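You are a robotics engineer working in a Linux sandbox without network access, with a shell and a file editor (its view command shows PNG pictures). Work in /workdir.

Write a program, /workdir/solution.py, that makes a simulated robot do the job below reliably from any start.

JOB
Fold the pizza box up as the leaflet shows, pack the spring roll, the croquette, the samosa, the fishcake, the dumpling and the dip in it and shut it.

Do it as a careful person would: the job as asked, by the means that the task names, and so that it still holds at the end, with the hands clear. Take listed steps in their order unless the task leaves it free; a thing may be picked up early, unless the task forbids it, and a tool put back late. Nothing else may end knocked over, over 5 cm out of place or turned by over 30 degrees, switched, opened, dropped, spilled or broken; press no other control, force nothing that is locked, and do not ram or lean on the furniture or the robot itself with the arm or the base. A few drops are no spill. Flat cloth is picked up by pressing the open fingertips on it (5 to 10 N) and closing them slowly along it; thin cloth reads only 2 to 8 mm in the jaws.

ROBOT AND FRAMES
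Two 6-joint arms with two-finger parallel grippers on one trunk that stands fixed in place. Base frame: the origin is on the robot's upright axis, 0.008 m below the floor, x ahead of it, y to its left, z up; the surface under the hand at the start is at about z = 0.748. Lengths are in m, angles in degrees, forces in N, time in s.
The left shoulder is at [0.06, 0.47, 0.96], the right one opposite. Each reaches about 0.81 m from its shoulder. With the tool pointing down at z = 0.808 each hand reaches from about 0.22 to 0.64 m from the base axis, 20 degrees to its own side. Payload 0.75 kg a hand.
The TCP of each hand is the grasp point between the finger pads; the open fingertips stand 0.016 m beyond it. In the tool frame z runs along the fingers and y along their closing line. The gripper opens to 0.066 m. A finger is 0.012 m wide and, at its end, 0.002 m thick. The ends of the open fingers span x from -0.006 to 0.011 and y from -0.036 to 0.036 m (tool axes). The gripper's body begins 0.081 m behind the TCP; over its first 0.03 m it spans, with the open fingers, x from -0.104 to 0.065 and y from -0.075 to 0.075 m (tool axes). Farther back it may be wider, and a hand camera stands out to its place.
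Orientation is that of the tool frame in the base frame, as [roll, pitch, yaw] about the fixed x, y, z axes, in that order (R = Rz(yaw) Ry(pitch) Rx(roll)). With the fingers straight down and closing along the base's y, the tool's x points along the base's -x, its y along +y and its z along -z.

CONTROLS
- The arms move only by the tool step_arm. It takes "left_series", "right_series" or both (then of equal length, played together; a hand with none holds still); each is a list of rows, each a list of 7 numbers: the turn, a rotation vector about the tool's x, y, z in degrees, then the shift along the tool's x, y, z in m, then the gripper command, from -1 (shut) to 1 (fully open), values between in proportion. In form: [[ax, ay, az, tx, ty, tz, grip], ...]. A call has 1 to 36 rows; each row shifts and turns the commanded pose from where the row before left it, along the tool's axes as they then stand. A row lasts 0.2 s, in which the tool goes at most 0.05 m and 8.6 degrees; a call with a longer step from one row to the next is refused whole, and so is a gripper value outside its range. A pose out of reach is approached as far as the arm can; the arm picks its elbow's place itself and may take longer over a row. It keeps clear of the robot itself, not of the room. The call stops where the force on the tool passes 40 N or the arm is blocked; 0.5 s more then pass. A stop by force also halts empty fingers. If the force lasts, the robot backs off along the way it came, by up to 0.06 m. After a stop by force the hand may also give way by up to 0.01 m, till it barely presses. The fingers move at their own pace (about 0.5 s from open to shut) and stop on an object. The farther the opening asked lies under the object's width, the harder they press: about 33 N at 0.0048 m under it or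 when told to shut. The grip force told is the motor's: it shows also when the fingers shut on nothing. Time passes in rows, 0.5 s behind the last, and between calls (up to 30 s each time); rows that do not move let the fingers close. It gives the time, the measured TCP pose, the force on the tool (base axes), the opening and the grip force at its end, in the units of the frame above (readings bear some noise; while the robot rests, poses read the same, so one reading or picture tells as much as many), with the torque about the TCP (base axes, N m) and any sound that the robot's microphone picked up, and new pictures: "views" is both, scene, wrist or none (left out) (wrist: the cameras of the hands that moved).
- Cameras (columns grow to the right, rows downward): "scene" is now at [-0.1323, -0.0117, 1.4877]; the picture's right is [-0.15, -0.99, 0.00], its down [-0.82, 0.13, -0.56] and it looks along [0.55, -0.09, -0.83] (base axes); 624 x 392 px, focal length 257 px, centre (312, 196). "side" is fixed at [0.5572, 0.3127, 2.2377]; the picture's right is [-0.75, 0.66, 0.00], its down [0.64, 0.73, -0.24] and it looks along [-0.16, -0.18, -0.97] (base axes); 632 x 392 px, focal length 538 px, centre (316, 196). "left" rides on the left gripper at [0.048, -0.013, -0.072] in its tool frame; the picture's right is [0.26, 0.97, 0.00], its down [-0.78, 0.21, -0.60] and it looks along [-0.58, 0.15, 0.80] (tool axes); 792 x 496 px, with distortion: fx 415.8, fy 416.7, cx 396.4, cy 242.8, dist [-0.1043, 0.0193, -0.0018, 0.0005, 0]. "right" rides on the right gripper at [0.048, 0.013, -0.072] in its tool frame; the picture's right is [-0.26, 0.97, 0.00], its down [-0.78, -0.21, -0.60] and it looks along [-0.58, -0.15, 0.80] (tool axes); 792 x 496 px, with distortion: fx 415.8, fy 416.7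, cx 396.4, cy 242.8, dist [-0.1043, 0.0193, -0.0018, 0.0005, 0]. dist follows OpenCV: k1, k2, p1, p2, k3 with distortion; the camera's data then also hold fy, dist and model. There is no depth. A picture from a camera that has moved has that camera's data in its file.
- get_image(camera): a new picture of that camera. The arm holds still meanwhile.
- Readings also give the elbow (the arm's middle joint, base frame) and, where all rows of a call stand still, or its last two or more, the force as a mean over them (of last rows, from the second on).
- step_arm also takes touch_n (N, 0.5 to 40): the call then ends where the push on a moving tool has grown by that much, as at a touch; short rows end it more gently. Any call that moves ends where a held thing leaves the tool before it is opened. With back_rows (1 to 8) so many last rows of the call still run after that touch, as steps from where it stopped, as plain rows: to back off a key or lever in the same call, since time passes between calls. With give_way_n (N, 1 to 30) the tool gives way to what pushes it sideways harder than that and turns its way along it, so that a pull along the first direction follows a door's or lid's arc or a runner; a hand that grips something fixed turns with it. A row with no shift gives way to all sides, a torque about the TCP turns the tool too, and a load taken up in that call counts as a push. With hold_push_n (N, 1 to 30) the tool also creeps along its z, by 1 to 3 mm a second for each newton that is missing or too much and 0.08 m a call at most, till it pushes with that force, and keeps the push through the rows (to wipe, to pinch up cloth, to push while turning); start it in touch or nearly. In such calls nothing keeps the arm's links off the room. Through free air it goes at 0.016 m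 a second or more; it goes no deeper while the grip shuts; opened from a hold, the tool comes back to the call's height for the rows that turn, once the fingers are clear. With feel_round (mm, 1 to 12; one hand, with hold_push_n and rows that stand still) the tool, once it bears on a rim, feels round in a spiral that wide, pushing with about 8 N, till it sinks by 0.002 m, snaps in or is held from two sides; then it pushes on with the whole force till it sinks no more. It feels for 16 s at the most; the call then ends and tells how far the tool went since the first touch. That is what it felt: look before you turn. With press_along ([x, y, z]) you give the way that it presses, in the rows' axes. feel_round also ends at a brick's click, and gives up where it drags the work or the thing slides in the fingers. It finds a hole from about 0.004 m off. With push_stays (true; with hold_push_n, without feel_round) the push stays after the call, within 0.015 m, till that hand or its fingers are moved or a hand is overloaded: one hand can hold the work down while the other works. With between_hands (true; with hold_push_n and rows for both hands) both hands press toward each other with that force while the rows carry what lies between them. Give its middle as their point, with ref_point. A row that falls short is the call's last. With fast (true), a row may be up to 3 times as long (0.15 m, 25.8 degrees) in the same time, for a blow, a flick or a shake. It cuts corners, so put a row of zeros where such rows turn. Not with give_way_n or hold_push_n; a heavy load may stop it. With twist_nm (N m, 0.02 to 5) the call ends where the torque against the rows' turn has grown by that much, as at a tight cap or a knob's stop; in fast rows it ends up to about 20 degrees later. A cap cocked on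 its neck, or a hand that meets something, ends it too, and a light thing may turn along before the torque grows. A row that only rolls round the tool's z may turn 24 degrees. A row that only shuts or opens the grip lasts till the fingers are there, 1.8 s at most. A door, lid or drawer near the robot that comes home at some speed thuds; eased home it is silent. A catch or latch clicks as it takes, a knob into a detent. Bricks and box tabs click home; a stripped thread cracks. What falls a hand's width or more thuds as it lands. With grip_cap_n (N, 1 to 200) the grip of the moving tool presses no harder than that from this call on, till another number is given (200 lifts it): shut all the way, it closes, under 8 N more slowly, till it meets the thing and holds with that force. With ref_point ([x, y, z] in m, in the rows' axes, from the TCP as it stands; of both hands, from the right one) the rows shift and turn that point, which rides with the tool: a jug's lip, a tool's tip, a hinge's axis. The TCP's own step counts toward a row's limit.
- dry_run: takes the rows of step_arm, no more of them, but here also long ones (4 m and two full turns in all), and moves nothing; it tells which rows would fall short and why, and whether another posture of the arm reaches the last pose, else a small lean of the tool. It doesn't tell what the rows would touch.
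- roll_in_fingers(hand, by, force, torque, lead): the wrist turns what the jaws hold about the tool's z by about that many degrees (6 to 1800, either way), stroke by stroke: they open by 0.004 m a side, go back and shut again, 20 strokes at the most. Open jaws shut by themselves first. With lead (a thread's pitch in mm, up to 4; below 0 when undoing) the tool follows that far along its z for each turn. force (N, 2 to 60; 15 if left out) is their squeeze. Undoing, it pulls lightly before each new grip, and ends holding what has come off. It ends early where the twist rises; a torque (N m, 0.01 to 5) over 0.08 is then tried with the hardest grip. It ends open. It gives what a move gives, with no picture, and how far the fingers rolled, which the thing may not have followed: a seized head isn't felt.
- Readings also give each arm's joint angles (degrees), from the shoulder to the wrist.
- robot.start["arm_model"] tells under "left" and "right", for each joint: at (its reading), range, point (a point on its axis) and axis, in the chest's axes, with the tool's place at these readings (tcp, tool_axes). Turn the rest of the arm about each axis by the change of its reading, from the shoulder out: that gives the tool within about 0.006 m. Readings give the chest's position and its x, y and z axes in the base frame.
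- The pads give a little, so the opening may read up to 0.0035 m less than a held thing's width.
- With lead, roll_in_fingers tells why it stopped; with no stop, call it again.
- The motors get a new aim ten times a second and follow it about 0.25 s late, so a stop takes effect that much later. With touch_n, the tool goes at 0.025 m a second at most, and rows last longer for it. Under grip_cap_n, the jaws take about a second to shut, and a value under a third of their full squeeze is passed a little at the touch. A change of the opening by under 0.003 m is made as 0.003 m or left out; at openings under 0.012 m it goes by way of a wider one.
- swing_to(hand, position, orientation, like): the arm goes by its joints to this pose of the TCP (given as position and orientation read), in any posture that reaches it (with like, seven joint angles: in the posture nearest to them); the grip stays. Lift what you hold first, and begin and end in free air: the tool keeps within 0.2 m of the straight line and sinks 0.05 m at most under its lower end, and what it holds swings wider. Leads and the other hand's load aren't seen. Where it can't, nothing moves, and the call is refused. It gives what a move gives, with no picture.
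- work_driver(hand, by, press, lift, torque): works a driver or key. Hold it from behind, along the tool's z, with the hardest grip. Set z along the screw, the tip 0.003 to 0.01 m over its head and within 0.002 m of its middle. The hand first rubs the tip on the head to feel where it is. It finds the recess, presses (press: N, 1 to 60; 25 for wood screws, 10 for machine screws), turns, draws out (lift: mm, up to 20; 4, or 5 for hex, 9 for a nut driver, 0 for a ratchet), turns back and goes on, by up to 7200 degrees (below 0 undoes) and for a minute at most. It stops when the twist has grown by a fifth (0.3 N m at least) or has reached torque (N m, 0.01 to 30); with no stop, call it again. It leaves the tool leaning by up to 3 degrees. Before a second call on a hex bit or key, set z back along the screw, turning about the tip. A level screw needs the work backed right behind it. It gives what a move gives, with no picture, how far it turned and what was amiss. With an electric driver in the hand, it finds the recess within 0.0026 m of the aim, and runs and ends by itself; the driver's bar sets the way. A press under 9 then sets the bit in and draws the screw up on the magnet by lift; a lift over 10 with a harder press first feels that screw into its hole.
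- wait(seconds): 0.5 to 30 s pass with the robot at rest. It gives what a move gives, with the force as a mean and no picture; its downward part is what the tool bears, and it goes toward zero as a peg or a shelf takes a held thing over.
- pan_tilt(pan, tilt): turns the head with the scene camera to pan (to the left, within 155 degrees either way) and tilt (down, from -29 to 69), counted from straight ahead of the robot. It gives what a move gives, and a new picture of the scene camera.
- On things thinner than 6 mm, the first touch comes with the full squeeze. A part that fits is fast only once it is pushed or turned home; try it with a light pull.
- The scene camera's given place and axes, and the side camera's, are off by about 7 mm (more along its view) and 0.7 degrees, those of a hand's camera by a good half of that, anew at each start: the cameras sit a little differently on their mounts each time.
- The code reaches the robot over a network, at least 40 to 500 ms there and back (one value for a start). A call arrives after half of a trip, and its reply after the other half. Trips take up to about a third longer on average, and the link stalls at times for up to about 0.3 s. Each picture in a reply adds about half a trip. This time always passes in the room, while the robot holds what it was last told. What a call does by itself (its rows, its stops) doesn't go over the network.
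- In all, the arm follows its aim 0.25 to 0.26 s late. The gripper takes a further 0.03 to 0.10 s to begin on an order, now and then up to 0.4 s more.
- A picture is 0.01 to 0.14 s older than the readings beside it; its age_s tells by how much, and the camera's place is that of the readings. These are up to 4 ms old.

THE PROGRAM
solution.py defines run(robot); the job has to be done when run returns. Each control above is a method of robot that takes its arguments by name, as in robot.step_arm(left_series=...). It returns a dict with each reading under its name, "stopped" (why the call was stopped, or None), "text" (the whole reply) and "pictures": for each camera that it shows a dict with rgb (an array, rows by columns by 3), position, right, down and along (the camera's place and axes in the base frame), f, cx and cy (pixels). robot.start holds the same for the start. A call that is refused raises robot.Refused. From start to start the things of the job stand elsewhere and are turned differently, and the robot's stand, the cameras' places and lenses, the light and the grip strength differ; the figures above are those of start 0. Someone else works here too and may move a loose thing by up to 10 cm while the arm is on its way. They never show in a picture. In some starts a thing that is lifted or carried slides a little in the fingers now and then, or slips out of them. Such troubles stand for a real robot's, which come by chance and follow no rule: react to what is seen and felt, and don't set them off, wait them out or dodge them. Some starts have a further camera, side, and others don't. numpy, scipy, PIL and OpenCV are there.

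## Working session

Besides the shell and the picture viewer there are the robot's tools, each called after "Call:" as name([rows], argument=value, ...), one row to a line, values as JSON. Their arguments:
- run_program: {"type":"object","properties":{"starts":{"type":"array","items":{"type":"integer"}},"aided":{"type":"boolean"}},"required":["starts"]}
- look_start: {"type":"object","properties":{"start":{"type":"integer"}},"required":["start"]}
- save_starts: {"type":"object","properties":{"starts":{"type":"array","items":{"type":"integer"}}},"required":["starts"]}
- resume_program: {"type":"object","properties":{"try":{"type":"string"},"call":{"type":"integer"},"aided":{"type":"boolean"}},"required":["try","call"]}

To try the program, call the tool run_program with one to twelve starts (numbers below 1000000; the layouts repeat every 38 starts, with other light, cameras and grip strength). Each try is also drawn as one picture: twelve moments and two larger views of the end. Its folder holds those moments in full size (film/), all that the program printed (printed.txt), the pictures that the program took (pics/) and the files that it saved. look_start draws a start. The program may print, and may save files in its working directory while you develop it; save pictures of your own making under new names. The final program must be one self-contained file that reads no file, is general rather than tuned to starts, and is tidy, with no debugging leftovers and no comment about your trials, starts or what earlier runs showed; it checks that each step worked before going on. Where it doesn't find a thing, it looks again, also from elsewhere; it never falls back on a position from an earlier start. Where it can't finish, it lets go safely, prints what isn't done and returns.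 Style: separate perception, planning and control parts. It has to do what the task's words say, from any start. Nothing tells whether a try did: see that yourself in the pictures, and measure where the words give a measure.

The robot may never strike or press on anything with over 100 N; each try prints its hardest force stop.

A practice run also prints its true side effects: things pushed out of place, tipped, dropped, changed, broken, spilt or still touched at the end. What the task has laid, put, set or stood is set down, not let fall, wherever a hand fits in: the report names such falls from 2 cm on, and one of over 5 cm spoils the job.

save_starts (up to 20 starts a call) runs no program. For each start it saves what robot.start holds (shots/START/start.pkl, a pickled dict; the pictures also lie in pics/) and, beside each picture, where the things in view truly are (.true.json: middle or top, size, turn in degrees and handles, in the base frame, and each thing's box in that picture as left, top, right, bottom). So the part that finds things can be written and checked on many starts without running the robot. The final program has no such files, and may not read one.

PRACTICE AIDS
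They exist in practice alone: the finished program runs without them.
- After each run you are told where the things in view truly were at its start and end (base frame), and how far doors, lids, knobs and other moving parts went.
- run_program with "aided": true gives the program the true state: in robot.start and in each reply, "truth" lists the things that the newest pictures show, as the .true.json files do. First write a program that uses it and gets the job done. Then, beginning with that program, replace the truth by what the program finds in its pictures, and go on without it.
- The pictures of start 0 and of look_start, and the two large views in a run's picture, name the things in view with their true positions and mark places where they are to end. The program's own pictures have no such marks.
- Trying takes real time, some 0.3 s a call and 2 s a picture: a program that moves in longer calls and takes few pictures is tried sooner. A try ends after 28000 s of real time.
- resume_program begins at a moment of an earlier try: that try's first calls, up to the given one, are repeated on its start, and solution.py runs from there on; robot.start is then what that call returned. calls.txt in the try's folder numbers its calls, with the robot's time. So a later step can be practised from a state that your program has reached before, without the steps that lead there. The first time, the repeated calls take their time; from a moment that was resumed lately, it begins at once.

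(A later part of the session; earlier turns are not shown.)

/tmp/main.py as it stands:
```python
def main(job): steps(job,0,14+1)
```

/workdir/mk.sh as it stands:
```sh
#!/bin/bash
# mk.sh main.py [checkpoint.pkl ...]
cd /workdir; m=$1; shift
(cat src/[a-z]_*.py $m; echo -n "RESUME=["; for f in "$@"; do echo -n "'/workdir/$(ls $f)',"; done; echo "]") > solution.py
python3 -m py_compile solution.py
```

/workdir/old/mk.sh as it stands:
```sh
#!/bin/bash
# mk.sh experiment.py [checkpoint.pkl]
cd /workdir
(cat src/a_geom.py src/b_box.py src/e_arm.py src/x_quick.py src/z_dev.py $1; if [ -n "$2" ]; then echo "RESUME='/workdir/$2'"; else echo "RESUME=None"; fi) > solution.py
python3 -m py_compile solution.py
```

```bash
cd /workdir; ls; wc -l src/*.py; cat st.sh ov.sh seg.sh
```

```text
__pycache__
calls.py
dev
mk.sh
mont.py
old
out.sh
ov.sh
pics
runs
seg.sh
shots
solution.py
src
st.sh
start0
summ.py
   168 src/a_geom.py
   250 src/b_model.py
   524 src/c_see.py
   515 src/d_plan.py
   102 src/d_zfood.py
   200 src/e_arm.py
   225 src/f_bench.py
   203 src/g_fold.py
    76 src/h_lid.py
   117 src/i_food.py
    94 src/j_shut.py
    37 src/y_run.py
    97 src/z_dev.py
  2608 total
#!/bin/bash
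# st.sh first last [run_start ...]
cd /workdir; a=$1; echo "def main(job): steps(job,$1,$2+1)" > /tmp/main.py; shift; shift; cks=""
for r in "$@"; do d=runs/${r%_*}_start${r#*_}; cks="$cks $d/ck_$((a-1)).pkl"; echo -n "$d "; grep "CK $((a-1)) " $d/out.txt; done
./mk.sh /tmp/main.py $cks
#!/bin/bash
# ov.sh 085
for d in /workdir/runs/$1_start*; do echo "== ${d#*runs/} $(grep -E "CK" $d/out.txt | sed -E 's/\[([0-9]+)\] CK ([0-9a-z]+) .*/\2:\1/' | tr '\n' ' ')"; grep -E "EXC|HEARD|GAVE|NOTE" $d/out.txt | sed -E "s/\('([a-z_A-Z<>]+)', [0-9]+\)/\1/g; s/stopped in row//; s/the force on the tool passed its limit at//; s/\(the readings are from after the stop\)//; s/; the commanded pose.*//" | cut -c1-170 | head -${2:-8}; done
#!/bin/bash
# seg.sh 080_2 from to [grep -v]
d=/workdir/runs/${1%_*}_start${1#*_}
awk -v a=$2 -v b=$3 '{n=substr($1,2)+0} n>=a&&n<=b' $d/out.txt | grep -v "${4:-^$}" | sed 's/  */ /g; s/\[ /[/g; s/stopped in row//; s/the force on the tool passed its limit at//; s/(the readings are.*//; s/; the commanded pose.*//' | sed -E "s, (ns|fs|nfe|ffe)(88|89|90)\b,,g" | cut -c1-${W:-200}
```

```bash
cd /workdir; cat src/a_geom.py src/b_model.py
```

```text
"""Folds a flat pizza box blank, packs six foods in it and shuts it.

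The parts, in this order: geometry, models of the robot and the things,
perception, planning, and control (one arm, then the job).
"""

import re
from collections import namedtuple
from contextlib import suppress
from functools import cache, cached_property, partial
from itertools import combinations, product

import cv2
import numpy as np
from scipy.ndimage import distance_transform_edt, label, map_coordinates
from scipy.optimize import least_squares
from scipy.signal import fftconvolve
from scipy.sparse.csgraph import shortest_path
from scipy.spatial import ConvexHull
from scipy.spatial.distance import cdist
from scipy.spatial.transform import Rotation


class Setback(Exception):
    """Something could not be found, planned or done."""


# ===========================================================================
# Geometry (metres and degrees; poses are 4 x 4 matrices or stacks of them)
# ===========================================================================

X, Y, Z = np.eye(3)
SAME = np.eye(4)


def unit(v):
    v = np.asarray(v, float)
    return v / np.maximum(np.linalg.norm(v, axis=-1, keepdims=True), 1e-12)


def shift(x=0.0, y=0.0, z=0.0):
    pose = np.tile(SAME, np.broadcast(x, y, z).shape + (1, 1))
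    pose[..., 0, 3], pose[..., 1, 3], pose[..., 2, 3] = x, y, z
    return pose


def turn(axis, degrees):
    x, y, z = axis
    cross = np.array([[0, -z, y, 0], [z, 0, -x, 0], [-y, x, 0, 0], [0, 0, 0, 0]])
    angle = np.radians(np.asarray(degrees, float))[..., None, None]
    return SAME + np.sin(angle) * cross + (1 - np.cos(angle)) * (cross @ cross)


def flat_pose(x, y, z, yaw):
    return shift(x, y, z) @ turn(Z, yaw)


def step_pose(step):
    """Pose from a rotation vector and a shift."""
    pose = shift(*step[3:])
    pose[:3, :3] = cv2.Rodrigues(np.radians(step[:3]))[0]
    return pose


def step_of(pose):
    return np.r_[Rotation.from_matrix(pose[:3, :3]).as_rotvec(degrees=True), pose[:3, 3]]


def axes(z, x):
    """Orientation with the given z axis whose x axis lies nearest to the given one."""
    z = unit(z)
    x = unit(x - z * np.dot(x, z))
    pose = SAME.copy()
    pose[:3, :3] = np.column_stack([x, np.cross(z, x), z])
    return pose


def inverse(pose):
    return np.linalg.inv(pose)


def place(pose):
    return pose[..., :3, 3]


def yaw_of(pose):
    return np.degrees(np.arctan2(pose[..., 1, 0], pose[..., 0, 0]))


def apply(pose, points):
    """Takes rows of points from a frame to its parent."""
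    return np.asarray(points, float) @ pose[..., :3, :3].swapaxes(-1, -2) + pose[..., None, :3, 3]


def between(start, end, metres, degrees):
    """Poses after start up to end, no farther apart than the given shift and turn."""
    step = step_of(inverse(start) @ end)
    count = int(np.ceil(max(np.linalg.norm(step[3:]) / metres, np.linalg.norm(step[:3]) / degrees, 1)))
    return [start @ step_pose(step * (i + 1) / count) for i in range(count)]


def is_near(pose, other, metres=0.02, degrees=8):
    return len(between(pose, other, metres, degrees)) == 1


def rectangle(x, y):
    return np.array([(x, -y), (x, y), (-x, y), (-x, -y)])


def circle(radius, corners=12):
    angles = np.arange(corners) * 2 * np.pi / corners
    return radius * np.column_stack([np.cos(angles), np.sin(angles)])


def at_height(outline, z):
    return np.column_stack([outline, np.full(len(outline), z)])


def rim_of(outline, spacing):
    """Points along the sides of an anticlockwise outline, and the outward direction at each."""
    points, outward = [], []
    corners = at_height(outline, 0)
    for a, b in zip(corners, np.roll(corners, -1, 0)):
        count = int(np.linalg.norm(b - a) / spacing)
        points += [a + (b - a) * (i + 0.5) / count for i in range(count)]
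        outward += [np.cross(unit(b - a), Z)] * count
    return np.reshape(points, (-1, 3)), np.reshape(outward, (-1, 3))


class Solid:
    """A convex body, given by the planes of its faces."""

    def __init__(self, planes):
        self.planes = planes

    @classmethod
    def prism(cls, outline, low, high):
        hull = ConvexHull(np.vstack([at_height(outline, low), at_height(outline, high)]))
        return cls(np.unique(hull.equations.round(7) + 0.0, axis=0))

    def at(self, frame):
        return Solid(self.planes @ inverse(frame))

    def heights(self, points):
        """How far the points lie above each face; the first axis counts the faces."""
        flat = self.planes[:, :3] @ points.reshape(-1, 3).T + self.planes[:, 3:]
        return flat.reshape(-1, *points.shape[:-1])

    def distance(self, points):
        return self.heights(points).max(0)

    def hit(self, origin, rays):
        """How far along each unit ray from the origin the body is met."""
        closing = -self.planes[:, :3] @ rays.T
        closing[abs(closing) < 1e-12] = 1e-12
        crossing = self.heights(origin[None]) / closing
        enters = np.where(closing > 0, crossing, 0).max(0)
        leaves = np.where(closing < 0, crossing, np.inf).min(0)
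        return np.where((enters < leaves) & (leaves > 0), enters, np.inf)


def depth_behind(solids, origin, points):
    """How far behind each point the line of sight first meets a solid; negative where the point is hidden."""
    ranges = np.linalg.norm(points - origin, axis=1)
    rays = (points - origin) / ranges[:, None]
    return np.min([solid.hit(origin, rays) for solid in solids], axis=0) - ranges


# ===========================================================================
# Model: the robot
# ===========================================================================
# Hand poses are those of the point midway between the fingertips, with the tool's axes.

HANDS = ("left", "right")
OTHER = {"left": "right", "right": "left"}
SIGN = {"left": 1, "right": -1, "near": -1, "far": 1}
SHOULDER = {side: np.array([0.06, 0.47 * SIGN[side], 0.96]) for side in HANDS}
UPPER_ARM, FOREARM = np.array([0.0595, 0, 0.3]), 0.3
CROOK = np.degrees(np.arctan2(UPPER_ARM[0], UPPER_ARM[2]))
TIP = shift(0.0027, 0, 0.016)  # the fingertips in the tool frame
WRIST_TO_TIP = shift(z=0.1997) @ TIP
FULL_GAP = 0.066
DOWN = turn(Y, 180)
JOINT_LOW = np.array([-170, -100, CROOK + 12, -170, 10, -174])  # short of the stops and of singular postures
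JOINT_HIGH = np.array([170, 69.5, 172, 170, 125, 174])
JOINT_STOPS = np.array([174.5, 69.8, 177, 174.5, 125.7, 174.5])
CAMERA_MOUNT = {side: shift(0.0457, -0.0127 * SIGN[side], -0.0885)
                @ axes((-0.5767, 0.1527 * SIGN[side], 0.8026), np.array([0.2559 * SIGN[side], 0.9667, 0]))
                for side in HANDS}

# Balls (x, y, z, radius) that fill the hand; those of a finger ride on its jaw.
FINGER_BALLS = np.array([(0, 0.001, -0.003, 0.003), (0, 0.002, -0.015, 0.006)] + [
    (s * x, y, z, r) for s in (1, -1)
    for x, y, z, r in ((0.007, 0.005, -0.03, 0.007), (0.011, 0.01, -0.046, 0.009), (0.015, 0.015, -0.066, 0.013))])
HAND_BALLS = np.vstack([
    FINGER_BALLS, FINGER_BALLS * [1, -1, 1, 1],
    [(x, s * y, z, 0.014) for x in (-0.012, 0.012) for s in (1, -1) for y, z in ((0.025, -0.1), (0.064, -0.108))],
    [(0.051, 0.012, -0.101, 0.013), (0.051, -0.012, -0.101, 0.013), (-0.092, 0, -0.136, 0.03),
     (-0.02, 0, -0.136, 0.033), (0, 0, -0.175, 0.043), (0, 0, -0.216, 0.04)]])
BALL_JAW = np.r_[np.repeat([0.5, -0.5], len(FINGER_BALLS)), np.zeros(len(HAND_BALLS) - 2 * len(FINGER_BALLS))]
LINK_SHARES = np.linspace(0, 1, 7)[1:, None]
BALL_RADII = np.r_[HAND_BALLS[:, 3], np.full(2 * len(LINK_SHARES), 0.042)]

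PLATFORM = Solid.prism([(-0.18, 0.77), (0.18, 0.77), (0.18, 0.809), (0.179, 0.81), (-0.18, 0.81)], -0.62, 0.62).at(turn(X, 90))
ROBOT_BODY = [PLATFORM] + [Solid.prism(circle(radius, 8) + SHOULDER[side][:2], 0.8, top)
                           for side in HANDS for radius, top in ((0.105, 0.9), (0.06, 1.0))]


def arm_chain(side, q):
    """Elbow, wrist and hand pose at the joint angles q."""
    q = np.moveaxis(q, -1, 0)
    elbow = shift(*SHOULDER[side]) @ turn(Z, q[0]) @ turn(Y, q[1]) @ shift(*UPPER_ARM)
    wrist = elbow @ turn(Y, q[2]) @ shift(z=FOREARM)
    return place(elbow), place(wrist), wrist @ turn(Z, q[3]) @ turn(Y, q[4]) @ turn(Z, q[5]) @ WRIST_TO_TIP


def forward(side, q):
    return arm_chain(side, q)[2]


def joints_for(side, hand):
    """Elbow-up joint angles for a hand pose; beyond its reach the elbow comes out overstretched."""
    x, y, z = np.moveaxis(place(hand @ inverse(WRIST_TO_TIP)) - SHOULDER[side], -1, 0)
    upper = np.linalg.norm(UPPER_ARM)
    cosine = (x * x + y * y + z * z - upper ** 2 - FOREARM ** 2) / (2 * upper * FOREARM)
    bend = np.arccos(np.clip(cosine, -1, 1)) - np.arccosh(np.maximum(cosine, 1))
    lean = np.arctan2(np.hypot(x, y), z) - np.arctan2(FOREARM * np.sin(bend), upper + FOREARM * np.cos(bend))
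    waist, lean, bend = np.degrees([np.arctan2(y, x), lean, bend])
    m = turn(Y, -lean - bend) @ turn(Z, -waist) @ hand
    wrist = np.degrees([np.arctan2(m[..., 1, 2], m[..., 0, 2]), np.arccos(np.clip(m[..., 2, 2], -1, 1)),
                        np.arctan2(m[..., 2, 1], -m[..., 2, 0])])
    return np.stack([waist, lean - CROOK, bend + CROOK, *wrist], -1)


def hand_balls(hand, gap):
    return apply(hand, HAND_BALLS[:, :3] + np.multiply.outer(gap, BALL_JAW)[..., None] * Y)


def arm_balls(side, q, gap):
    """Middles of the balls of BALL_RADII: hand, forearm and upper arm."""
    elbow, wrist, hand = arm_chain(side, q)
    links = [a[..., None, :] + LINK_SHARES * (b - a)[..., None, :] for a, b in ((wrist, elbow), (elbow, SHOULDER[side]))]
    return np.concatenate([hand_balls(hand, gap), *links], -2)


def read_joints(reply, side):
    """Joint angles that go with the hand pose which the motors report."""
    roll, pitch, yaw = reply[f"{side}_orientation"]
    return joints_for(side, flat_pose(*reply[f"{side}_position"], yaw) @ turn(Y, pitch) @ turn(X, roll) @ TIP)


# ===========================================================================
# Model: the box
# ===========================================================================
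# The box frame lies in the middle of the floor panel, half way through the card, with y
# toward the lid and x away from the robot. Outlines are given as on the flat blank.

CARD = 0.003
HALF_WIDTH, HALF_LENGTH, WALL_HEIGHT = 0.1015, 0.1067, 0.0514
Panel = namedtuple("Panel", "parent crease width outline solid")


def box_panels():
    panels = {}

    def add(name, parent, crease, outward, outline):
        outline = np.array(outline)[ConvexHull(outline).vertices]
        panels[name] = Panel(parent, shift(*crease) @ axes(Z, outward), ((outline - crease) @ outward[:2]).max(),
                             outline, Solid.prism(outline, -CARD / 2, CARD / 2))

    def across(name, parent, outward, inner, outer):
        add(name, parent, (0, inner[1]), outward, [(s * x, y) for x, y in (inner, outer) for s in (1, -1)])

    across("floor", None, Y, (HALF_WIDTH, -HALF_LENGTH), (HALF_WIDTH, HALF_LENGTH))
    across("front wall", "floor", -Y, (0.103, -HALF_LENGTH), (0.103, -0.1578))
    across("wall top", "front wall", -Y, (0.103, -0.1578), (0.0985, -0.1644))
    across("inner wall", "wall top", -Y, (0.0985, -0.1644), (0.0965, -0.2127))
    across("back wall", "floor", Y, (0.102, HALF_LENGTH), (0.102, 0.158))
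    across("lid", "back wall", Y, (0.0965, 0.158), (0.0965, 0.36))
    across("lid flap", "lid", Y, (0.093, 0.36), (0.083, 0.403))
    for name in "near", "far":
        s = np.array([SIGN[name], 1])
        add(f"{name} tab", "inner wall", s * (0.056, -0.2127), -Y,
            s * [(0.038, -0.2127), (0.041, -0.2155), (0.072, -0.2155), (0.075, -0.2127)])
        add(f"{name} side", "floor", s * (HALF_WIDTH, 0), s[0] * X,
            s * [(HALF_WIDTH, -0.1032), (0.1529, -0.1032), (0.1529, 0.1032), (HALF_WIDTH, 0.1032)])
        for end, e in ("front", s * (1, -1)), ("back", s):
            add(f"{name} {end} ear", f"{name} side", e * (0.1285, 0.1032), e[1] * Y,
                e * [(0.1055, 0.1032), (0.1515, 0.1032), (0.1515, 0.1415), (0.142, 0.1612), (0.1055, 0.1612)])
        add(f"{name} wing", "lid", s * (0.0965, 0.273), s[0] * X,
            s * [(0.0965, 0.163), (0.113, 0.1695), (0.122, 0.178), (0.132, 0.193), (0.141, 0.21),
                 (0.141, 0.337), (0.0965, 0.3535)])
    return panels


PANELS = box_panels()
SIDES = ("near side", "far side")
EARS = ("near front ear", "far front ear", "near back ear", "far back ear")
FRONT = ("front wall", "wall top", "inner wall")
BACK = ("back wall", "lid")
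LID = (*BACK, "lid flap")
WINGS = ("far wing", "near wing")


def carried_by(names):
    """The named panels and all that hang on them."""
    found = set(names)
    for name, panel in PANELS.items():
        if panel.parent in found:
            found.add(name)
    return found


class Box:
    """Where the box is and how far each panel is folded at its crease."""

    def __init__(self, frame, angles=None):
        self.frame = frame
        self.angles = dict.fromkeys(PANELS, 0.0) | (angles or {})

    def folded(self, angles):
        return Box(self.frame, self.angles | angles)

    def placed(self, frame):
        return Box(frame, self.angles)

    def crease(self, name, angle):
        """Frame in the middle of a crease: x runs out along the panel when folded by the angle, z is its inner face."""
        panel = PANELS[name]
        return self.panel_frame(panel.parent) @ panel.crease @ turn(-Y, angle)

    def panel_frame(self, name):
        """Takes a panel's points from the flat blank to the base frame."""
        if name == "floor":
            return self.frame
        return self.crease(name, self.angles[name]) @ inverse(PANELS[name].crease)

    @cached_property
    def frames(self):
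        return np.stack(np.broadcast_arrays(*[self.panel_frame(name) for name in PANELS]), -3)

    @cached_property
    def solids(self):
        return [panel.solid.at(frame) for panel, frame in zip(PANELS.values(), self.frames)]


# ===========================================================================
# Model: the other things (frames on the surface that they stand on)
# ===========================================================================

BOARD_OUTLINE, BOARD_HEIGHT = rectangle(0.095, 0.155), 0.01
BOARD = Solid.prism(BOARD_OUTLINE, -0.05, BOARD_HEIGHT)

# The leaflet is a tent. Its frame lies in the middle of the printed face's foot, with x into the tent.
LEAFLET = Solid.prism([(0, 0), (0.193, 0), (0.0965, 0.265)], -0.21, 0.21).at(turn(X, 90))
LEAFLET_FACE = turn(Y, 20) @ axes(-X, -Y)
LEAFLET_PICTURES = [rectangle(0.0358, 0.0358) + (0.0998, 0.0493),
                    np.array([(-0.0903, 0.0135), (-0.0447, 0.0505), (-0.0443, 0.0675), (-0.108, 0.0935),
                              (-0.154, 0.058), (-0.1545, 0.0405)]),
                    np.array([(0.153, 0.1265), (0.1875, 0.1515), (0.138, 0.1705), (0.1015, 0.1455)])]


# A food's outline and height, the share of its height where it is widest, its colour (red over blue and over green,
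# as logarithms, against the table's), the turn after which it looks the same, the turn from one good grip to the next,
# the jaws' gap in such a grip, and its place in the box.
Food = namedtuple("Food", "outline height widest tint period grip_step gap slot")


def rounded_bar(length, width):
    ends = circle(width / 2) @ turn(Z, 15)[:2, :2] * (0.6, 1.035)
    return ends + np.sign(ends) * (length / 2 - 0.29 * width, 0)


def rounded_triangle(radius):
    return circle(radius, 9)[:, ::-1] * np.tile([[1], [0.67], [0.67]], (3, 1))


FOODS = {
    "spring roll": Food(rounded_bar(0.085, 0.027), 0.024, 0.5, (0.8, 0.31), 180, 180, 0.024, (-0.052, 0.035)),
    "croquette": Food(rounded_bar(0.056, 0.029), 0.026, 0.5, (1.0, 0.43), 180, 180, 0.028, (0.052, 0.02)),
    "samosa": Food(rounded_triangle(0.0305), 0.02, 0.5, (0.8, 0.24), 120, 60, 0.049, (0.004, 0.056)),
    "fishcake": Food(circle(0.0245), 0.018, 0.5, (0.8, 0.34), 1, 30, 0.046, (0.0, -0.004)),
    "dumpling": Food(circle(0.0225), 0.026, 0.45, (0.04, 0.0), 1, 30, 0.039, (0.038, -0.046)),
    "dip": Food(circle(0.0225), 0.031, 1.0, (-0.12, 0.0), 1, 30, 0.039, (-0.038, -0.046)),
}
FOOD_SOLIDS = {name: Solid.prism(food.outline, -0.02, food.height) for name, food in FOODS.items()}


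class World:
    """What is known of the things on the table."""

    def __init__(self, box, board, leaflet):
        self.box, self.board, self.leaflet = box, board, leaflet
        self.foods = {}  # frames by name
        self.table_map = None

    @property
    def table_height(self):
        return self.board[2, 3]

    def solids(self):
        return self.box.solids + [FOOD_SOLIDS[name].at(frame) for name, frame in self.foods.items()]

    def in_box(self, frame):
        return all(abs(place(inverse(self.box.frame) @ frame)[:2]) < HALF_WIDTH)

    def on_surface(self, frame):
        """The frame brought to the height of what lies under it."""
        on_board = all(abs(place(inverse(self.board) @ frame)[:2]) < BOARD_OUTLINE.max(0))
        return shift(z=self.table_height + (BOARD_HEIGHT if on_board else CARD * self.in_box(frame)) - frame[2, 3]) @ frame

    def update_box(self, box):
        """What lies in the box has moved with it."""
        motion = box.frame @ inverse(self.box.frame)
        self.foods |= {name: motion @ frame for name, frame in self.foods.items() if self.in_box(frame)}
        self.box = box
```

```bash
cd /workdir; cat src/e_arm.py
```

```text
# ===========================================================================
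# Control: the arms
# ===========================================================================

JOINT_STIFFNESS = np.array([80, 220, 200, 80, 100, 20])  # N m a radian
MOST_ROWS = 36
MOST_TRIM = 3  # degrees
EMPTY_GAP = 0.0008  # jaws that read less than this hold nothing


class Rig:
    """The robot's arms and cameras, and its newest readings."""

    def __init__(self, robot):
        self.robot, self.reply, self.calibration = robot, robot.start, Calibration()
        self.arms = {side: Arm(self, side) for side in HANDS}
        self.clicks = 0

    def call(self, control, **arguments):
        try:
            reply = getattr(self.robot, control)(**arguments)
        except self.robot.Refused as refusal:
            raise Setback(f"the robot refused {control}: {refusal}") from refusal
        self.clicks += reply.get("heard", "").count("click")
        return reply

    def wait(self, seconds):
        self.reply = self.call("wait", seconds=seconds)

    def views(self, cameras):
        self.wait(0.5)
        return [View(self.reply | self.call("get_image", camera=camera), camera, self.calibration) for camera in cameras]


class Arm:
    """Moves the true fingertips of one soft arm, allowing for sag, friction and wanted forces."""

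    def __init__(self, rig, side):
        self.rig, self.side = rig, side
        self.trim = np.zeros(6)  # what is left of the following error, learnt on the way
        self.heading = np.zeros(6)  # the way each joint last turned, from -1 to 1
        self.force, self.finger = np.zeros(3), 0
        self.gap_asked = FULL_GAP
        self.carrying = False  # whether it matters if a thing leaves the jaws
        self.goal = self.read()  # joint angles as they should read
        self.command = forward(side, self.goal + self.give(self.goal)[0]) @ inverse(TIP)
        if np.linalg.norm(step_of(DOWN @ self.command)[:3]) < 3:
            self.command[:3, :3] = DOWN[:3, :3]

    def read(self):
        return read_joints(self.rig.reply, self.side)

    @property
    def offsets(self):
        return self.rig.calibration.offsets[self.side]

    @property
    def joints(self):
        return self.goal + self.offsets

    @property
    def aim(self):
        return forward(self.side, self.joints)

    @property
    def hand(self):
        return forward(self.side, self.read() + self.offsets)

    @property
    def gap(self):
        return self.rig.reply[f"{self.side}_finger_gap"]

    @property
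    def balls(self):
        return arm_balls(self.side, self.joints, self.gap)

    def fingertip(self, finger):
        return place(self.hand @ shift(y=finger * self.gap / 2))

    def finger_toward(self, direction):
        return np.sign(self.aim[:3, 1] @ direction)

    def give(self, q):
        """Lead that each joint needs against the arm's weight, and against its friction."""
        elbow, wrist, hand = arm_chain(self.side, q)
        load = (8.7 * elbow + 8.9 * wrist + 2.9 * place(hand) - 20.5 * SHOULDER[self.side]) @ turn(Z, q[0])[:3, 0]
        return np.array([0, 0.4 - 0.24 * load, -0.3, 0, 0, 0]), np.array([0.33, 0.11 * abs(load), 0.42, 0.05, 0.07, 0.3])

    def rows_to(self, q):
        """Rows that bring the read joint angles to q while the fingertips exert the present force."""
        self.heading = np.clip(self.heading + (q - self.goal) / 0.25, -1, 1)
        self.goal = q
        sag, friction = self.give(q)
        lead = friction * self.heading
        if self.force.any():
            points = place(forward(self.side, q + np.eye(7, 6) / 100) @ shift(y=self.finger * self.gap / 2))
            push = np.degrees((points[:6] - points[6]) @ self.force / np.radians(0.01) / JOINT_STIFFNESS)
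            lead = push + np.where(lead * push < 0, lead * np.exp(-(push / friction) ** 2), lead)
        rows, ahead = [], np.minimum(q + sag + lead + self.trim, JOINT_STOPS)
        for pose in between(self.command, forward(self.side, ahead) @ inverse(TIP), 0.049, 8.5):
            rows.append([*step_of(inverse(self.command) @ pose).tolist(), 2 * self.gap_asked / FULL_GAP - 1])
            self.command = pose
        return rows

    def follow(self, path, gap=None, squeeze=None, push=None, finger=None):
        """Goes through true joint angles.

        The jaws go to the gap with the squeeze (N) at most. The push (N, base axes) is built up on the way,
        at the finger on that side of the tool's y axis or, with 0, at both. What is left out stays as it was.
        """
        self.gap_asked = self.gap_asked if gap is None else float(np.clip(gap, 0, FULL_GAP))
        self.finger = self.finger if finger is None else finger
        options = {} if squeeze is None else {"grip_cap_n": float(squeeze)}
        steps = list(zip(path, np.linspace(self.force, self.force if push is None else push, len(path) + 1)[1:]))
        while steps:
            rows, sources = [], []
            for i, (q, self.force) in enumerate(steps):
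                rows += self.rows_to(q - self.offsets)
                sources += [i] * (len(rows) - len(sources))
                if len(rows) > MOST_ROWS - 4:
                    break
            self.rig.reply = reply = self.rig.call("step_arm", **{f"{self.side}_series": rows}, **options)
            trouble = reply["stopped"]
            if not trouble:
                steps = steps[sources[-1] + 1:]
                continue
            self.take_stock()
            if self.carrying or "left the tool" not in trouble:
                self.force = np.zeros(3)
                raise Setback(f"the {self.side} arm was {trouble}")
            steps = steps[sources[min(int(re.search(r"row (\d+)", trouble)[1]), len(rows)) - 1]:]

    def take_stock(self):
        """At a stop the robot commands the pose that it measures, from which the shoulder then sags."""
        self.goal = self.read()
        self.command = forward(self.side, self.goal + self.give(self.goal)[0] * (0, 0.68, 0, 0, 0, 0)) @ inverse(TIP)
        self.trim = np.zeros(6)

    def take_bearings(self):
        """Learns the following error in free air. One that is too large for sag means that a command was cut short."""
        self.trim += self.goal - self.read()
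        if abs(self.trim).max() > MOST_TRIM:
            sag, friction = self.give(self.read())
            self.command = forward(self.side, self.read() + sag + friction * self.heading) @ inverse(TIP)
            self.trim = np.zeros(6)

    def move(self, *poses, metres=0.02, degrees=5, **options):
        """Goes straight from pose to pose, by at most the given metres and degrees a row."""
        steps = [step for pair in zip((self.aim, *poses), poses) for step in between(*pair, metres, degrees)]
        path = joints_for(self.side, np.array(steps))
        if joint_margin(path - self.offsets).min() < -4:
            raise Setback(f"a pose is out of the {self.side} arm's reach")
        self.follow(path, **options)

    def back_off(self, distance, **options):
        self.move(self.aim @ shift(z=-distance), **options)

    def stay(self, rows=3, **options):
        self.follow([self.joints] * rows, **options)

    @property
    def lag(self):
        return np.linalg.norm(place(self.hand) - place(self.aim))

    def settle(self, within=0.0015):
        """Takes up the following error in free air."""
        for _ in range(4):
            if self.lag < within:
                return
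            lag = self.goal - self.read()
            self.trim = np.clip(self.trim + lag * [0.8, 0.8, 0.8, 0.5, 0.5, 0.5], -MOST_TRIM, MOST_TRIM)
            self.heading = np.clip(self.heading + lag / 0.15, -1, 1)
            self.stay(1)

    def press(self, push, finger=0):
        """Builds up a push on what the fingertips touch, at the depth where they are found to bear."""
        self.stay(push=0.4 * push, finger=finger)
        short = (self.fingertip(finger) - place(self.aim @ shift(y=finger * self.gap / 2))) @ unit(push)
        self.move(*[shift(*short * unit(push)) @ self.aim] * 3, push=push)

    def shut(self, squeeze):
        """Closes the jaws till they come to rest."""
        for _ in range(6):
            before = self.gap
            self.stay(4, gap=0, squeeze=squeeze)
            if self.gap < CARD or self.gap > before - 0.0005:
                return

    def grip_card(self):
        self.shut(25)
        if not EMPTY_GAP < self.gap < 0.012:
            raise Setback(f"the {self.side} hand missed the card")

    def let_go(self, gap):
        """Stops pushing before the jaws open, so that the fingers neither jump nor drag."""
        if self.force.any():
            self.move(*[shift(z=0.003) @ self.aim] * 2, push=0)
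        self.stay(gap=gap)
```

```bash
cd /workdir; cat src/f_bench.py
```

```text
# ===========================================================================
# Control: looking, travelling, holding and moving the box
# ===========================================================================

class Bench:
    """The robot at the table, with what it knows of the things there."""

    def __init__(self, robot):
        self.rig = Rig(robot)
        self.arms = self.rig.arms
        self.world = self.planner = None
        self.held = None  # the way in which a hand now holds the box still
        self.seen_at = None  # the readings at the last look
        self.doubt = {}  # for the creases that were worked since that look, the ranges in which their angles lie
        self.surveys = 0

    @property
    def box(self):
        return self.world.box

    def expect(self, angles):
        self.world.box = self.box.folded(angles)

    def survey(self):
        """Finds the things from high up, then calibrates arms and cameras on close views of them."""
        views = self.high_views()
        fingers = {side: match_fingers([view for view in views if view.camera == side]) for side in HANDS}
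        for view in views:
            view.hidden = view.robot_mask()
        learn_table_colour(views)
        world = find_things(views, TABLE_GUESS)
        learn_table_colour(views, world)
        world = calibrate(views, fingers, world, (40, 30, 20, 10))
        self.adopt(calibrate(views, fingers, find_things(views, world.table_height), (15, 10, 6)))
        self.adopt(calibrate(views + self.close_views(), fingers, self.world, (30, 15, 8, 5)))
        learn_table_colour(views, self.world)
        self.world.table_map = map_table(views, self.world)
        self.world.foods = find_foods([view for view in views if view.camera != "left"], FOODS, place(self.world.board),
                                      0.16, self.world.table_height + BOARD_HEIGHT)
        surveyed = self.box.frame
        self.look(self.arms["left"])
        if not is_near(surveyed, self.box.frame, 0.012, 4):
            raise Setback("the blank does not lie where it was first seen")

    def high_views(self):
        """Views over the whole table, each time from somewhat other places."""
        views = []
        for side in reversed(HANDS):
            arm = self.arms[side]
            self.rig.calibration.offsets[side] = np.zeros(6)
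            for q in joints_for(side, survey_poses(side, self.surveys)):
                arm.follow(joint_line(arm.joints, q), gap=FULL_GAP)
                views += self.rig.views([side])
        self.surveys += 1
        return views + self.rig.views(["scene"])

    def close_views(self):
        views = []
        targets = [place(self.world.board), *apply(self.box.frame, [(x, y, 0) for x in (-0.07, 0.07) for y in (-0.13, 0.15)])]
        for side, arm in self.arms.items():
            stances = self.planner.viewpoints(side, targets[side == "left":], 0.22)
            for q in sorted(most_varied(stances, [arm.joints], 5), key=lambda q: -q[5] * SIGN[side]):
                self.travel(arm, forward(side, q))
                views += self.rig.views([side])
            self.rest(arm)
        return views

    def adopt(self, world):
        self.world, self.planner = world, Planner(world, self.rig.calibration)

    def travel(self, arm, pose, gap=None):
        route = self.planner.route(arm.side, arm.joints, joints_for(arm.side, pose), max(arm.gap, gap or 0),
                                   self.arms[OTHER[arm.side]].balls)
        arm.follow(route, gap=gap)
        arm.take_bearings()

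    def rest(self, arm):
        pose = self.planner.rest_pose(arm.side)
        if np.linalg.norm(place(pose) - place(arm.aim)) > 0.005:
            self.travel(arm, pose, FULL_GAP)

    def rest_arms(self):
        for arm in self.arms.values() if self.world else ():
            self.rest(arm)

    def look(self, arm, roam=True):
        """Finds the box anew, and the angles of the creases in doubt; if need be, the arm looks from elsewhere."""
        views, stances = self.rig.views([arm.side, OTHER[arm.side], "scene"]), [arm.joints]
        while True:
            try:
                self.world.update_box(track_box(views, self.world, self.doubt))
                self.seen_at, self.doubt = self.rig.reply, {}
                return
            except Setback:
                targets = [place(self.box.crease(name, 0)) for name in self.doubt] or [place(self.box.frame)]
                fresh = most_varied(self.planner.viewpoints(arm.side, targets, 0.28), stances, 1)
                if not roam or not fresh or len(stances) > 3:
                    raise
            stances += fresh
            self.travel(arm, forward(arm.side, stances[-1]), FULL_GAP)
            views = self.rig.views([arm.side, "scene"]) + [view for view in views if view.camera in HANDS]

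    def stand_back(self, arm):
        """Rests the arms and looks. Rough angles from the head camera first let them find their way round the box."""
        self.world.box = search_angles(self.rig.views(["scene"]), self.box, self.doubt)
        self.rest(arm)
        if self.held is None:
            self.rest_arms()
        self.look(arm)

    def let_go(self):
        """Both hands stop pushing, open a little and draw back from whatever they touch; the one that holds goes last."""
        for arm in sorted(self.arms.values(), key=lambda arm: arm.force.any()):
            with suppress(Setback):
                arm.let_go(arm.gap + 0.02 * (arm.gap > EMPTY_GAP))
                if self.world and place(arm.aim)[2] < self.world.table_height + 0.27:
                    arm.back_off(0.03)
                    arm.back_off(0.04)
        self.held = None

    def hover(self, way):
        """Brings a hand to the start of a way and looks from there; tells whether the box was where it was expected."""
        arm, expected = self.arms[way.side], self.box.frame @ way.keys[0]
        if self.seen_at is not self.rig.reply or not is_near(arm.aim, expected):
            self.travel(arm, expected, way.gap)
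            self.look(arm)
            if not is_near(self.box.frame @ way.keys[0], expected):
                return False
            if not is_near(arm.aim, expected):
                self.travel(arm, expected, way.gap)
        return True

    def get_ready(self, task):
        """Brings the box to where the task can be done and the hands to their starts; gives the option chosen."""
        least = EASILY
        for _ in range(6):
            option = self.planner.choose(task, self.held, least)
            if option is None:
                self.move_box([task, *folds_left(self.box)])
                least = BARELY
                continue
            work, hold = option[0], next((way for way in option if way.press), None)
            if hold is not self.held:
                self.release_hold()
            if hold is None:
                self.rest(self.arms[OTHER[work.side]])
            if (hold is self.held or self.take_hold(hold)) and self.hover(work):
                return option
        raise Setback("the box did not stay where it was needed")

    def take_hold(self, way):
        arm = self.arms[way.side]
        self.rest(self.arms[OTHER[way.side]])
        if not self.hover(way):
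            return False
        start, pose = self.box.frame @ way.keys[:2]
        arm.move(start, pose @ shift(z=-0.008), gap=way.gap)
        arm.settle(0.002)
        arm.move(pose, metres=0.004)
        if way.gap < FULL_GAP:
            arm.shut(200)
        arm.press(-way.press * Z)
        self.held = way
        return True

    def release_hold(self):
        if self.held:
            way, self.held = self.held, None
            arm = self.arms[way.side]
            arm.let_go(way.gap)
            arm.move(arm.aim @ inverse(way.keys[1]) @ way.keys[0])

    def slip_under(self, arm, path, hinge, degrees):
        """The holding hand tips the box about a line across it, so that the other one gets under an edge that lay flat."""
        holder, axis = self.arms[self.held.side], self.box.frame @ shift(y=hinge)
        level = holder.aim
        arm.move(shift(z=0.008) @ path[0], gap=0, squeeze=10)
        arm.settle()
        holder.stay(2, push=0)
        holder.move(*[axis @ turn(X, degrees) @ inverse(axis) @ level] * 3, metres=0.005, degrees=1.5)
        snap(holder.side,'scene') #DBG
        arm.move(*path, metres=0.005)
        snap(arm.side,'scene') #DBG
        holder.move(level, metres=0.005, degrees=1.5)
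        holder.press(-self.held.press * Z)

    def grip_side(self, way, radius):
        """Grips a side from above; where it leans out, the closing jaws follow its edge as it stands up."""
        arm, name = self.arms[way.side], way.pose.args[0]
        edge, upright = place(self.box.crease(name, [self.box.angles[name], 90]) @ shift(WALL_HEIGHT))
        above, astride = shift(*edge - upright) @ way.pose(self.box, 90, radius, [0.075 - radius, 0])
        arm.move(above, above, gap=0.04 + np.linalg.norm(edge - upright))
        arm.move(astride)
        arm.settle(0.002)
        arm.move(way.pose(self.box, 90, radius), metres=0.005, gap=0, squeeze=15)
        arm.grip_card()

    def move_box(self, tasks):
        """Slides the box to a place that suits the tasks: by a side if one stands, else by pressing on the blank."""
        self.release_hold()
        sides = standing_sides(self.box)
        way, path = self.planner.find_move(tasks)
        if is_near(path[0], path[-1], 0.006, 2):
            return
        arm = self.arms[way.side]
        self.rest(self.arms[OTHER[way.side]])
        if not self.hover(way):
            return
        self.doubt = {name: (20, 100) for name in sides if self.box.angles["front wall"] < 70}
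        if sides:
            self.grip_side(way, 0.025)
        else:
            arm.move(way.pose(self.box, 0.07, 0.012, 0), gap=way.gap)
            arm.move(way.pose(self.box, 0.07, CARD / 2, 0), metres=0.004)
            arm.press(-6 * Z)
        grip = inverse(self.box.frame) @ arm.aim
        arm.move(*path[1:] @ grip, metres=0.01, degrees=2.5)
        self.world.update_box(self.box.placed(path[-1]))
        if sides:
            arm.settle(0.002)
        arm.let_go(max(arm.gap, 0.03))
        arm.move(path[-1] @ way.keys[0])
        self.look(arm)
```

```bash
cd /workdir; cat src/g_fold.py
```

```text
# ===========================================================================
# Control: folding the tray
# ===========================================================================

def attempts(is_done, complaint, count=3):
    """Counts off attempts till the work is done."""
    for attempt in range(count):
        if is_done():
            return
        yield attempt
    if not is_done():
        raise Setback(complaint)


def bends(bench, name, wanted):
    """Counts off attempts till a crease keeps the wanted angle; after repeated ones a little less will do."""
    for allowance in 0, 0, 3:
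        if bench.box.angles[name] > wanted - allowance:
            return
        yield allowance
    if bench.box.angles[name] < wanted - 10:
        raise Setback(f"the {name} does not stay folded")


def pry_once(bench, way):
    """One fingertip pins the card by the crease; the other presses on the panel's edge and lifts it as the hand leans."""
    arm, name = bench.arms[way.side], way.pose.args[0]
    angle, crease = bench.box.angles[name], Box(bench.box.frame).crease(name, 0)
    span = PANELS[name].width * np.cos(np.radians(angle)) + CARD / 2 * np.sin(np.radians(angle))
    inside = min(0.062 - span, 0.015 if angle < 20 else FULL_GAP)
    pose, pin = partial(way.pose, bench.box), arm.finger_toward(-crease[:3, 0])
    leans = np.arange(24, 40, 2)
    ease = bench.planner.ease(way.side, pose(inside, -PRESS_DEPTH, leans, 0.056), FULL_GAP, bench.planner.things())
    squeeze, push = (7, -12 * Z) if name in EARS else (14, -17 * Z - 3 * crease[:3, 0])

    def lean_to(lean, width, **options):
        """As the panel rises the card slips under the pin, so the hand goes out to meet the crease."""
        slip = np.interp(lean, (12, 32), (0, 0.012 * (name in SIDES)))
        arm.move(*[pose(inside - slip, arm.fingertip(pin)[2] - crease[2, 3], lean, width)] * 3, degrees=2.5, finger=pin, **options)

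    bench.doubt = {name: (max(angle - 15, 0), angle + 50)}
    lean = -5.5 if angle < 12 else -1
    arm.move(pose(inside, 0.05, lean, FULL_GAP), pose(inside, 0.0135, lean, FULL_GAP), gap=FULL_GAP)
    arm.settle()
    if angle < 12:  # the outer fingertip has to lie as low as it can, so it feels for the table first
        arm.move(pose(inside, 0.005, lean, FULL_GAP), metres=0.005)
        arm.stay(push=-6 * Z, finger=-pin)
        table, lean = arm.fingertip(-pin)[2], 0
        arm.move(*[pose(inside, table + CARD - crease[2, 3], lean, FULL_GAP)] * 3, degrees=3, push=push, finger=pin)
        for wanted in 0.0012, -0.0003:
            lean -= np.degrees((arm.fingertip(-pin)[2] - table - wanted) / FULL_GAP)
            lean_to(lean, FULL_GAP)
    else:
        arm.move(pose(inside, CARD / 2, lean, FULL_GAP), metres=0.005)
        arm.press(push, pin)
    lean_to(lean, FULL_GAP - 0.005, gap=FULL_GAP - 0.016, squeeze=squeeze)
    st=lambda:'[%d g%.1f f%.0f F%d]'%(lean,arm.gap*1e3,bench.rig.reply[arm.side+'_finger_force'],bench.rig.reply[arm.side+'_wrist_force'][2]) #DBG
    s=st() #DBG
    for lean in np.linspace(lean, max(leans[ease > 0], default=22), 6)[1:]:
        lean_to(lean, arm.gap - 0.001, gap=max(arm.gap - 0.01, inside + 0.014), squeeze=squeeze,
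                push=push * np.interp(lean, (13, 30), (1, 0.65)))
        s+=st() #DBG
    bench.rig.wait(10)
    dbg(s); snap(arm.side) #DBG
    lean_to(lean, arm.gap, push=-5 * Z)
    lean_to(lean, FULL_GAP, gap=FULL_GAP)
    arm.move(*[shift(z=0.004) @ arm.aim] * 2, push=0)
    arm.move(pose(inside, 0.06, 0, FULL_GAP), bench.box.frame @ way.keys[0])
    bench.look(arm)


def pry_up(bench, side):
    """Lifts a side off the table; each time its crease keeps a little more of the bend."""
    for _ in attempts(lambda: side in standing_sides(bench.box), f"the {side} would not come up", 10):
        ear = max(carried_by([side]) - {side}, key=bench.box.angles.get)
        if bench.box.angles[side] > 7:
            task = pry_task(side)
        else:
            task = ear_root_task(ear) if bench.box.angles[ear] > 12 else ear_lift_task(side)
        pry_once(bench, bench.get_ready(task)[0])


def overfold(arm, pose, start, top, seconds):
    """Card springs back, so a crease is held well beyond square for a while."""
    arm.move(*pose(np.linspace(start, top, int((top - start) / 6) + 2)), degrees=8)
    arm.rig.wait(seconds)
    snap(arm.side,'scene',OTHER[arm.side]) #DBG
    arm.move(*pose(np.linspace(top, 93, 10)), degrees=8)
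    arm.let_go(0.03)
    arm.back_off(0.045)


def fold_sides(bench):
    for name in bench.planner.sides_in_order():
        for _ in bends(bench, name, 72):
            pry_up(bench, name)
            way, = bench.get_ready(side_fold_task(name))
            arm = bench.arms[way.side]
            bench.doubt = {name: (30, 110)}
            bench.grip_side(way, 0.03)
            overfold(arm, partial(way.pose, bench.box, radius=0.03), 90, OVERFOLD[name], 20)
            bench.expect(dict.fromkeys(carried_by([name]), 0) | {name: 85})
            bench.look(arm)


def twist(bench, way, name, box, seconds):
    """Grips an upright panel from above and turns it about its crease, which then lies as in the given box."""
    arm, angle = bench.arms[way.side], bench.box.angles[name]
    aside = shift(*place(way.pose(bench.box, angle)) - place(way.pose(box, angle)))
    arm.move(*aside @ way.pose(box, angle, back=[0.04, 0]), gap=way.gap)
    arm.settle()
    arm.grip_card()
    overfold(arm, partial(way.pose, box), angle, OVERFOLD[name], seconds)
    bench.expect({name: 90})
    bench.look(arm)


def fold_ears(bench):
    for name in EARS:
        side = PANELS[name].parent
        for _ in bends(bench, name, 84 if "back" in name else 75):
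            way, _ = bench.get_ready(ear_task(name, *rounded_angles(bench.box, [name])))
            bench.doubt = {side: (74, 96), name: (0, 130)}
            twist(bench, way, name, bench.box.folded({side: 90}), 20)


def roll_front_over(bench, wedge):
    """Shut fingers lift the front; opened, one curls it over the ears while the other stands the wall up."""
    arm, pose = bench.arms[wedge.side], partial(wedge.pose, bench.box)
    bench.slip_under(arm, pose([-0.222, -0.207], 0.005, [32, 38]), 0.4, -3.2)
    snap('right') #DBG
    arm.move(*pose([-0.192, -0.175, -0.15], [0.022, 0.043, 0.063], 40), metres=0.008)
    snap('right') #DBG
    arm.move(pose(-0.15, 0.063, 43, -0.026), gap=0.052, metres=0.012)
    arm.move(*pose([-0.119, -0.092, -0.071, -0.069], [0.072, 0.068, 0.061, 0.049], 43, -0.026), metres=0.006)
    snap('right') #DBG


def pinch_front(bench, pinch):
    """The hand pinches the inner wall ever lower against the front wall, and so also feels where that stands."""
    arm, helper, box = bench.arms[pinch.side], bench.arms[OTHER[pinch.side]], bench.box

    def astride(gap, z, lean=0):
        return pinch.pose(box, -HALF_LENGTH - 0.002, z, lean, gap / 2)

    bench.travel(arm, astride(0.043, 0.085), pinch.gap)
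    arm.settle()
    arm.move(astride(0.043, 0.052), metres=0.008)
    for gap, z in (0.043, 0.05), (0.04, 0.036), (0.035, 0.025), (0.031, 0.014), (0.029, 0.007), (0.022, 0.007):
        arm.move(*[astride(gap, z)] * 3, gap=gap, squeeze=200 if z < 0.01 else 15, push=-5 * Z * (z > 0.02), finger=0)
        snap('left') #DBG
    helper.back_off(0.09)
    for _ in attempts(lambda: arm.gap < 0.011, "the inner wall does not come up to the front wall", 6):
        # Rocking lets the inner wall rise as its tabs scrape over the floor.
        arm.move(astride(0.016, 0.009, 6), *[astride(0.011, 0.009)] * 4, degrees=1.5, gap=0)
        snap('left') #DBG
    # In a light pinch the tabs sink into the mouths of their slots.
    arm.stay(5, gap=arm.gap - 0.0008)
    snap('left') #DBG
    arm.stay(5, push=-12 * Z)
    snap('left') #DBG
    bench.expect(dict.fromkeys(FRONT, 90))
    bench.rest(helper)
    snap('left') #DBG
    _, face, _ = apply(inverse(box.frame), arm.fingertip(arm.finger_toward(-box.frame[:3, 1])))[0]
    bench.world.update_box(bench.box.placed(box.frame @ shift(y=face + HALF_LENGTH + 0.001)))
    arm.let_go(FULL_GAP)
    arm.move(pinch.pose(bench.box, -0.085, 0.1, 0), metres=0.012)
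    snap('left') #DBG


def press_tabs_in(bench, way):
    arm, pose = bench.arms[way.side], partial(way.pose, bench.box, lean=0)
    bench.travel(arm, bench.box.frame @ way.keys[0], 0)
    for aside, newtons in (0, 20), (0.003, 24), (-0.003, 24):
        arm.move(pose(WALL_TOP_EDGE + aside, 0.061))
        arm.settle()
        arm.move(pose(WALL_TOP_EDGE + aside, 0.054), metres=0.004)
        arm.press(-12 * Z)
        arm.stay(5, push=-newtons * Z)
        snap('left') #DBG
        arm.stay(4, push=0)
        arm.move(pose(WALL_TOP_EDGE + aside, 0.085))
        if bench.rig.clicks:
            return


def fold_front(bench):
    """The front is locked once its tabs have been heard to click."""
    for _ in attempts(lambda: bench.rig.clicks, "the tabs of the front wall do not click in"):
        wedge, _, pinch, press = bench.get_ready(front_task())
        bench.doubt = dict.fromkeys(FRONT, (0, 90))
        roll_front_over(bench, wedge)
        bench.expect({"front wall": 88, "wall top": 65, "inner wall": 55})
        bench.release_hold()
        pinch_front(bench, pinch)
        press_tabs_in(bench, press)
        if not bench.rig.clicks:
            bench.stand_back(bench.arms[pinch.side])
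    bench.expect(dict.fromkeys(SIDES + EARS[:2] + FRONT, 90))
    bench.doubt = {}
```

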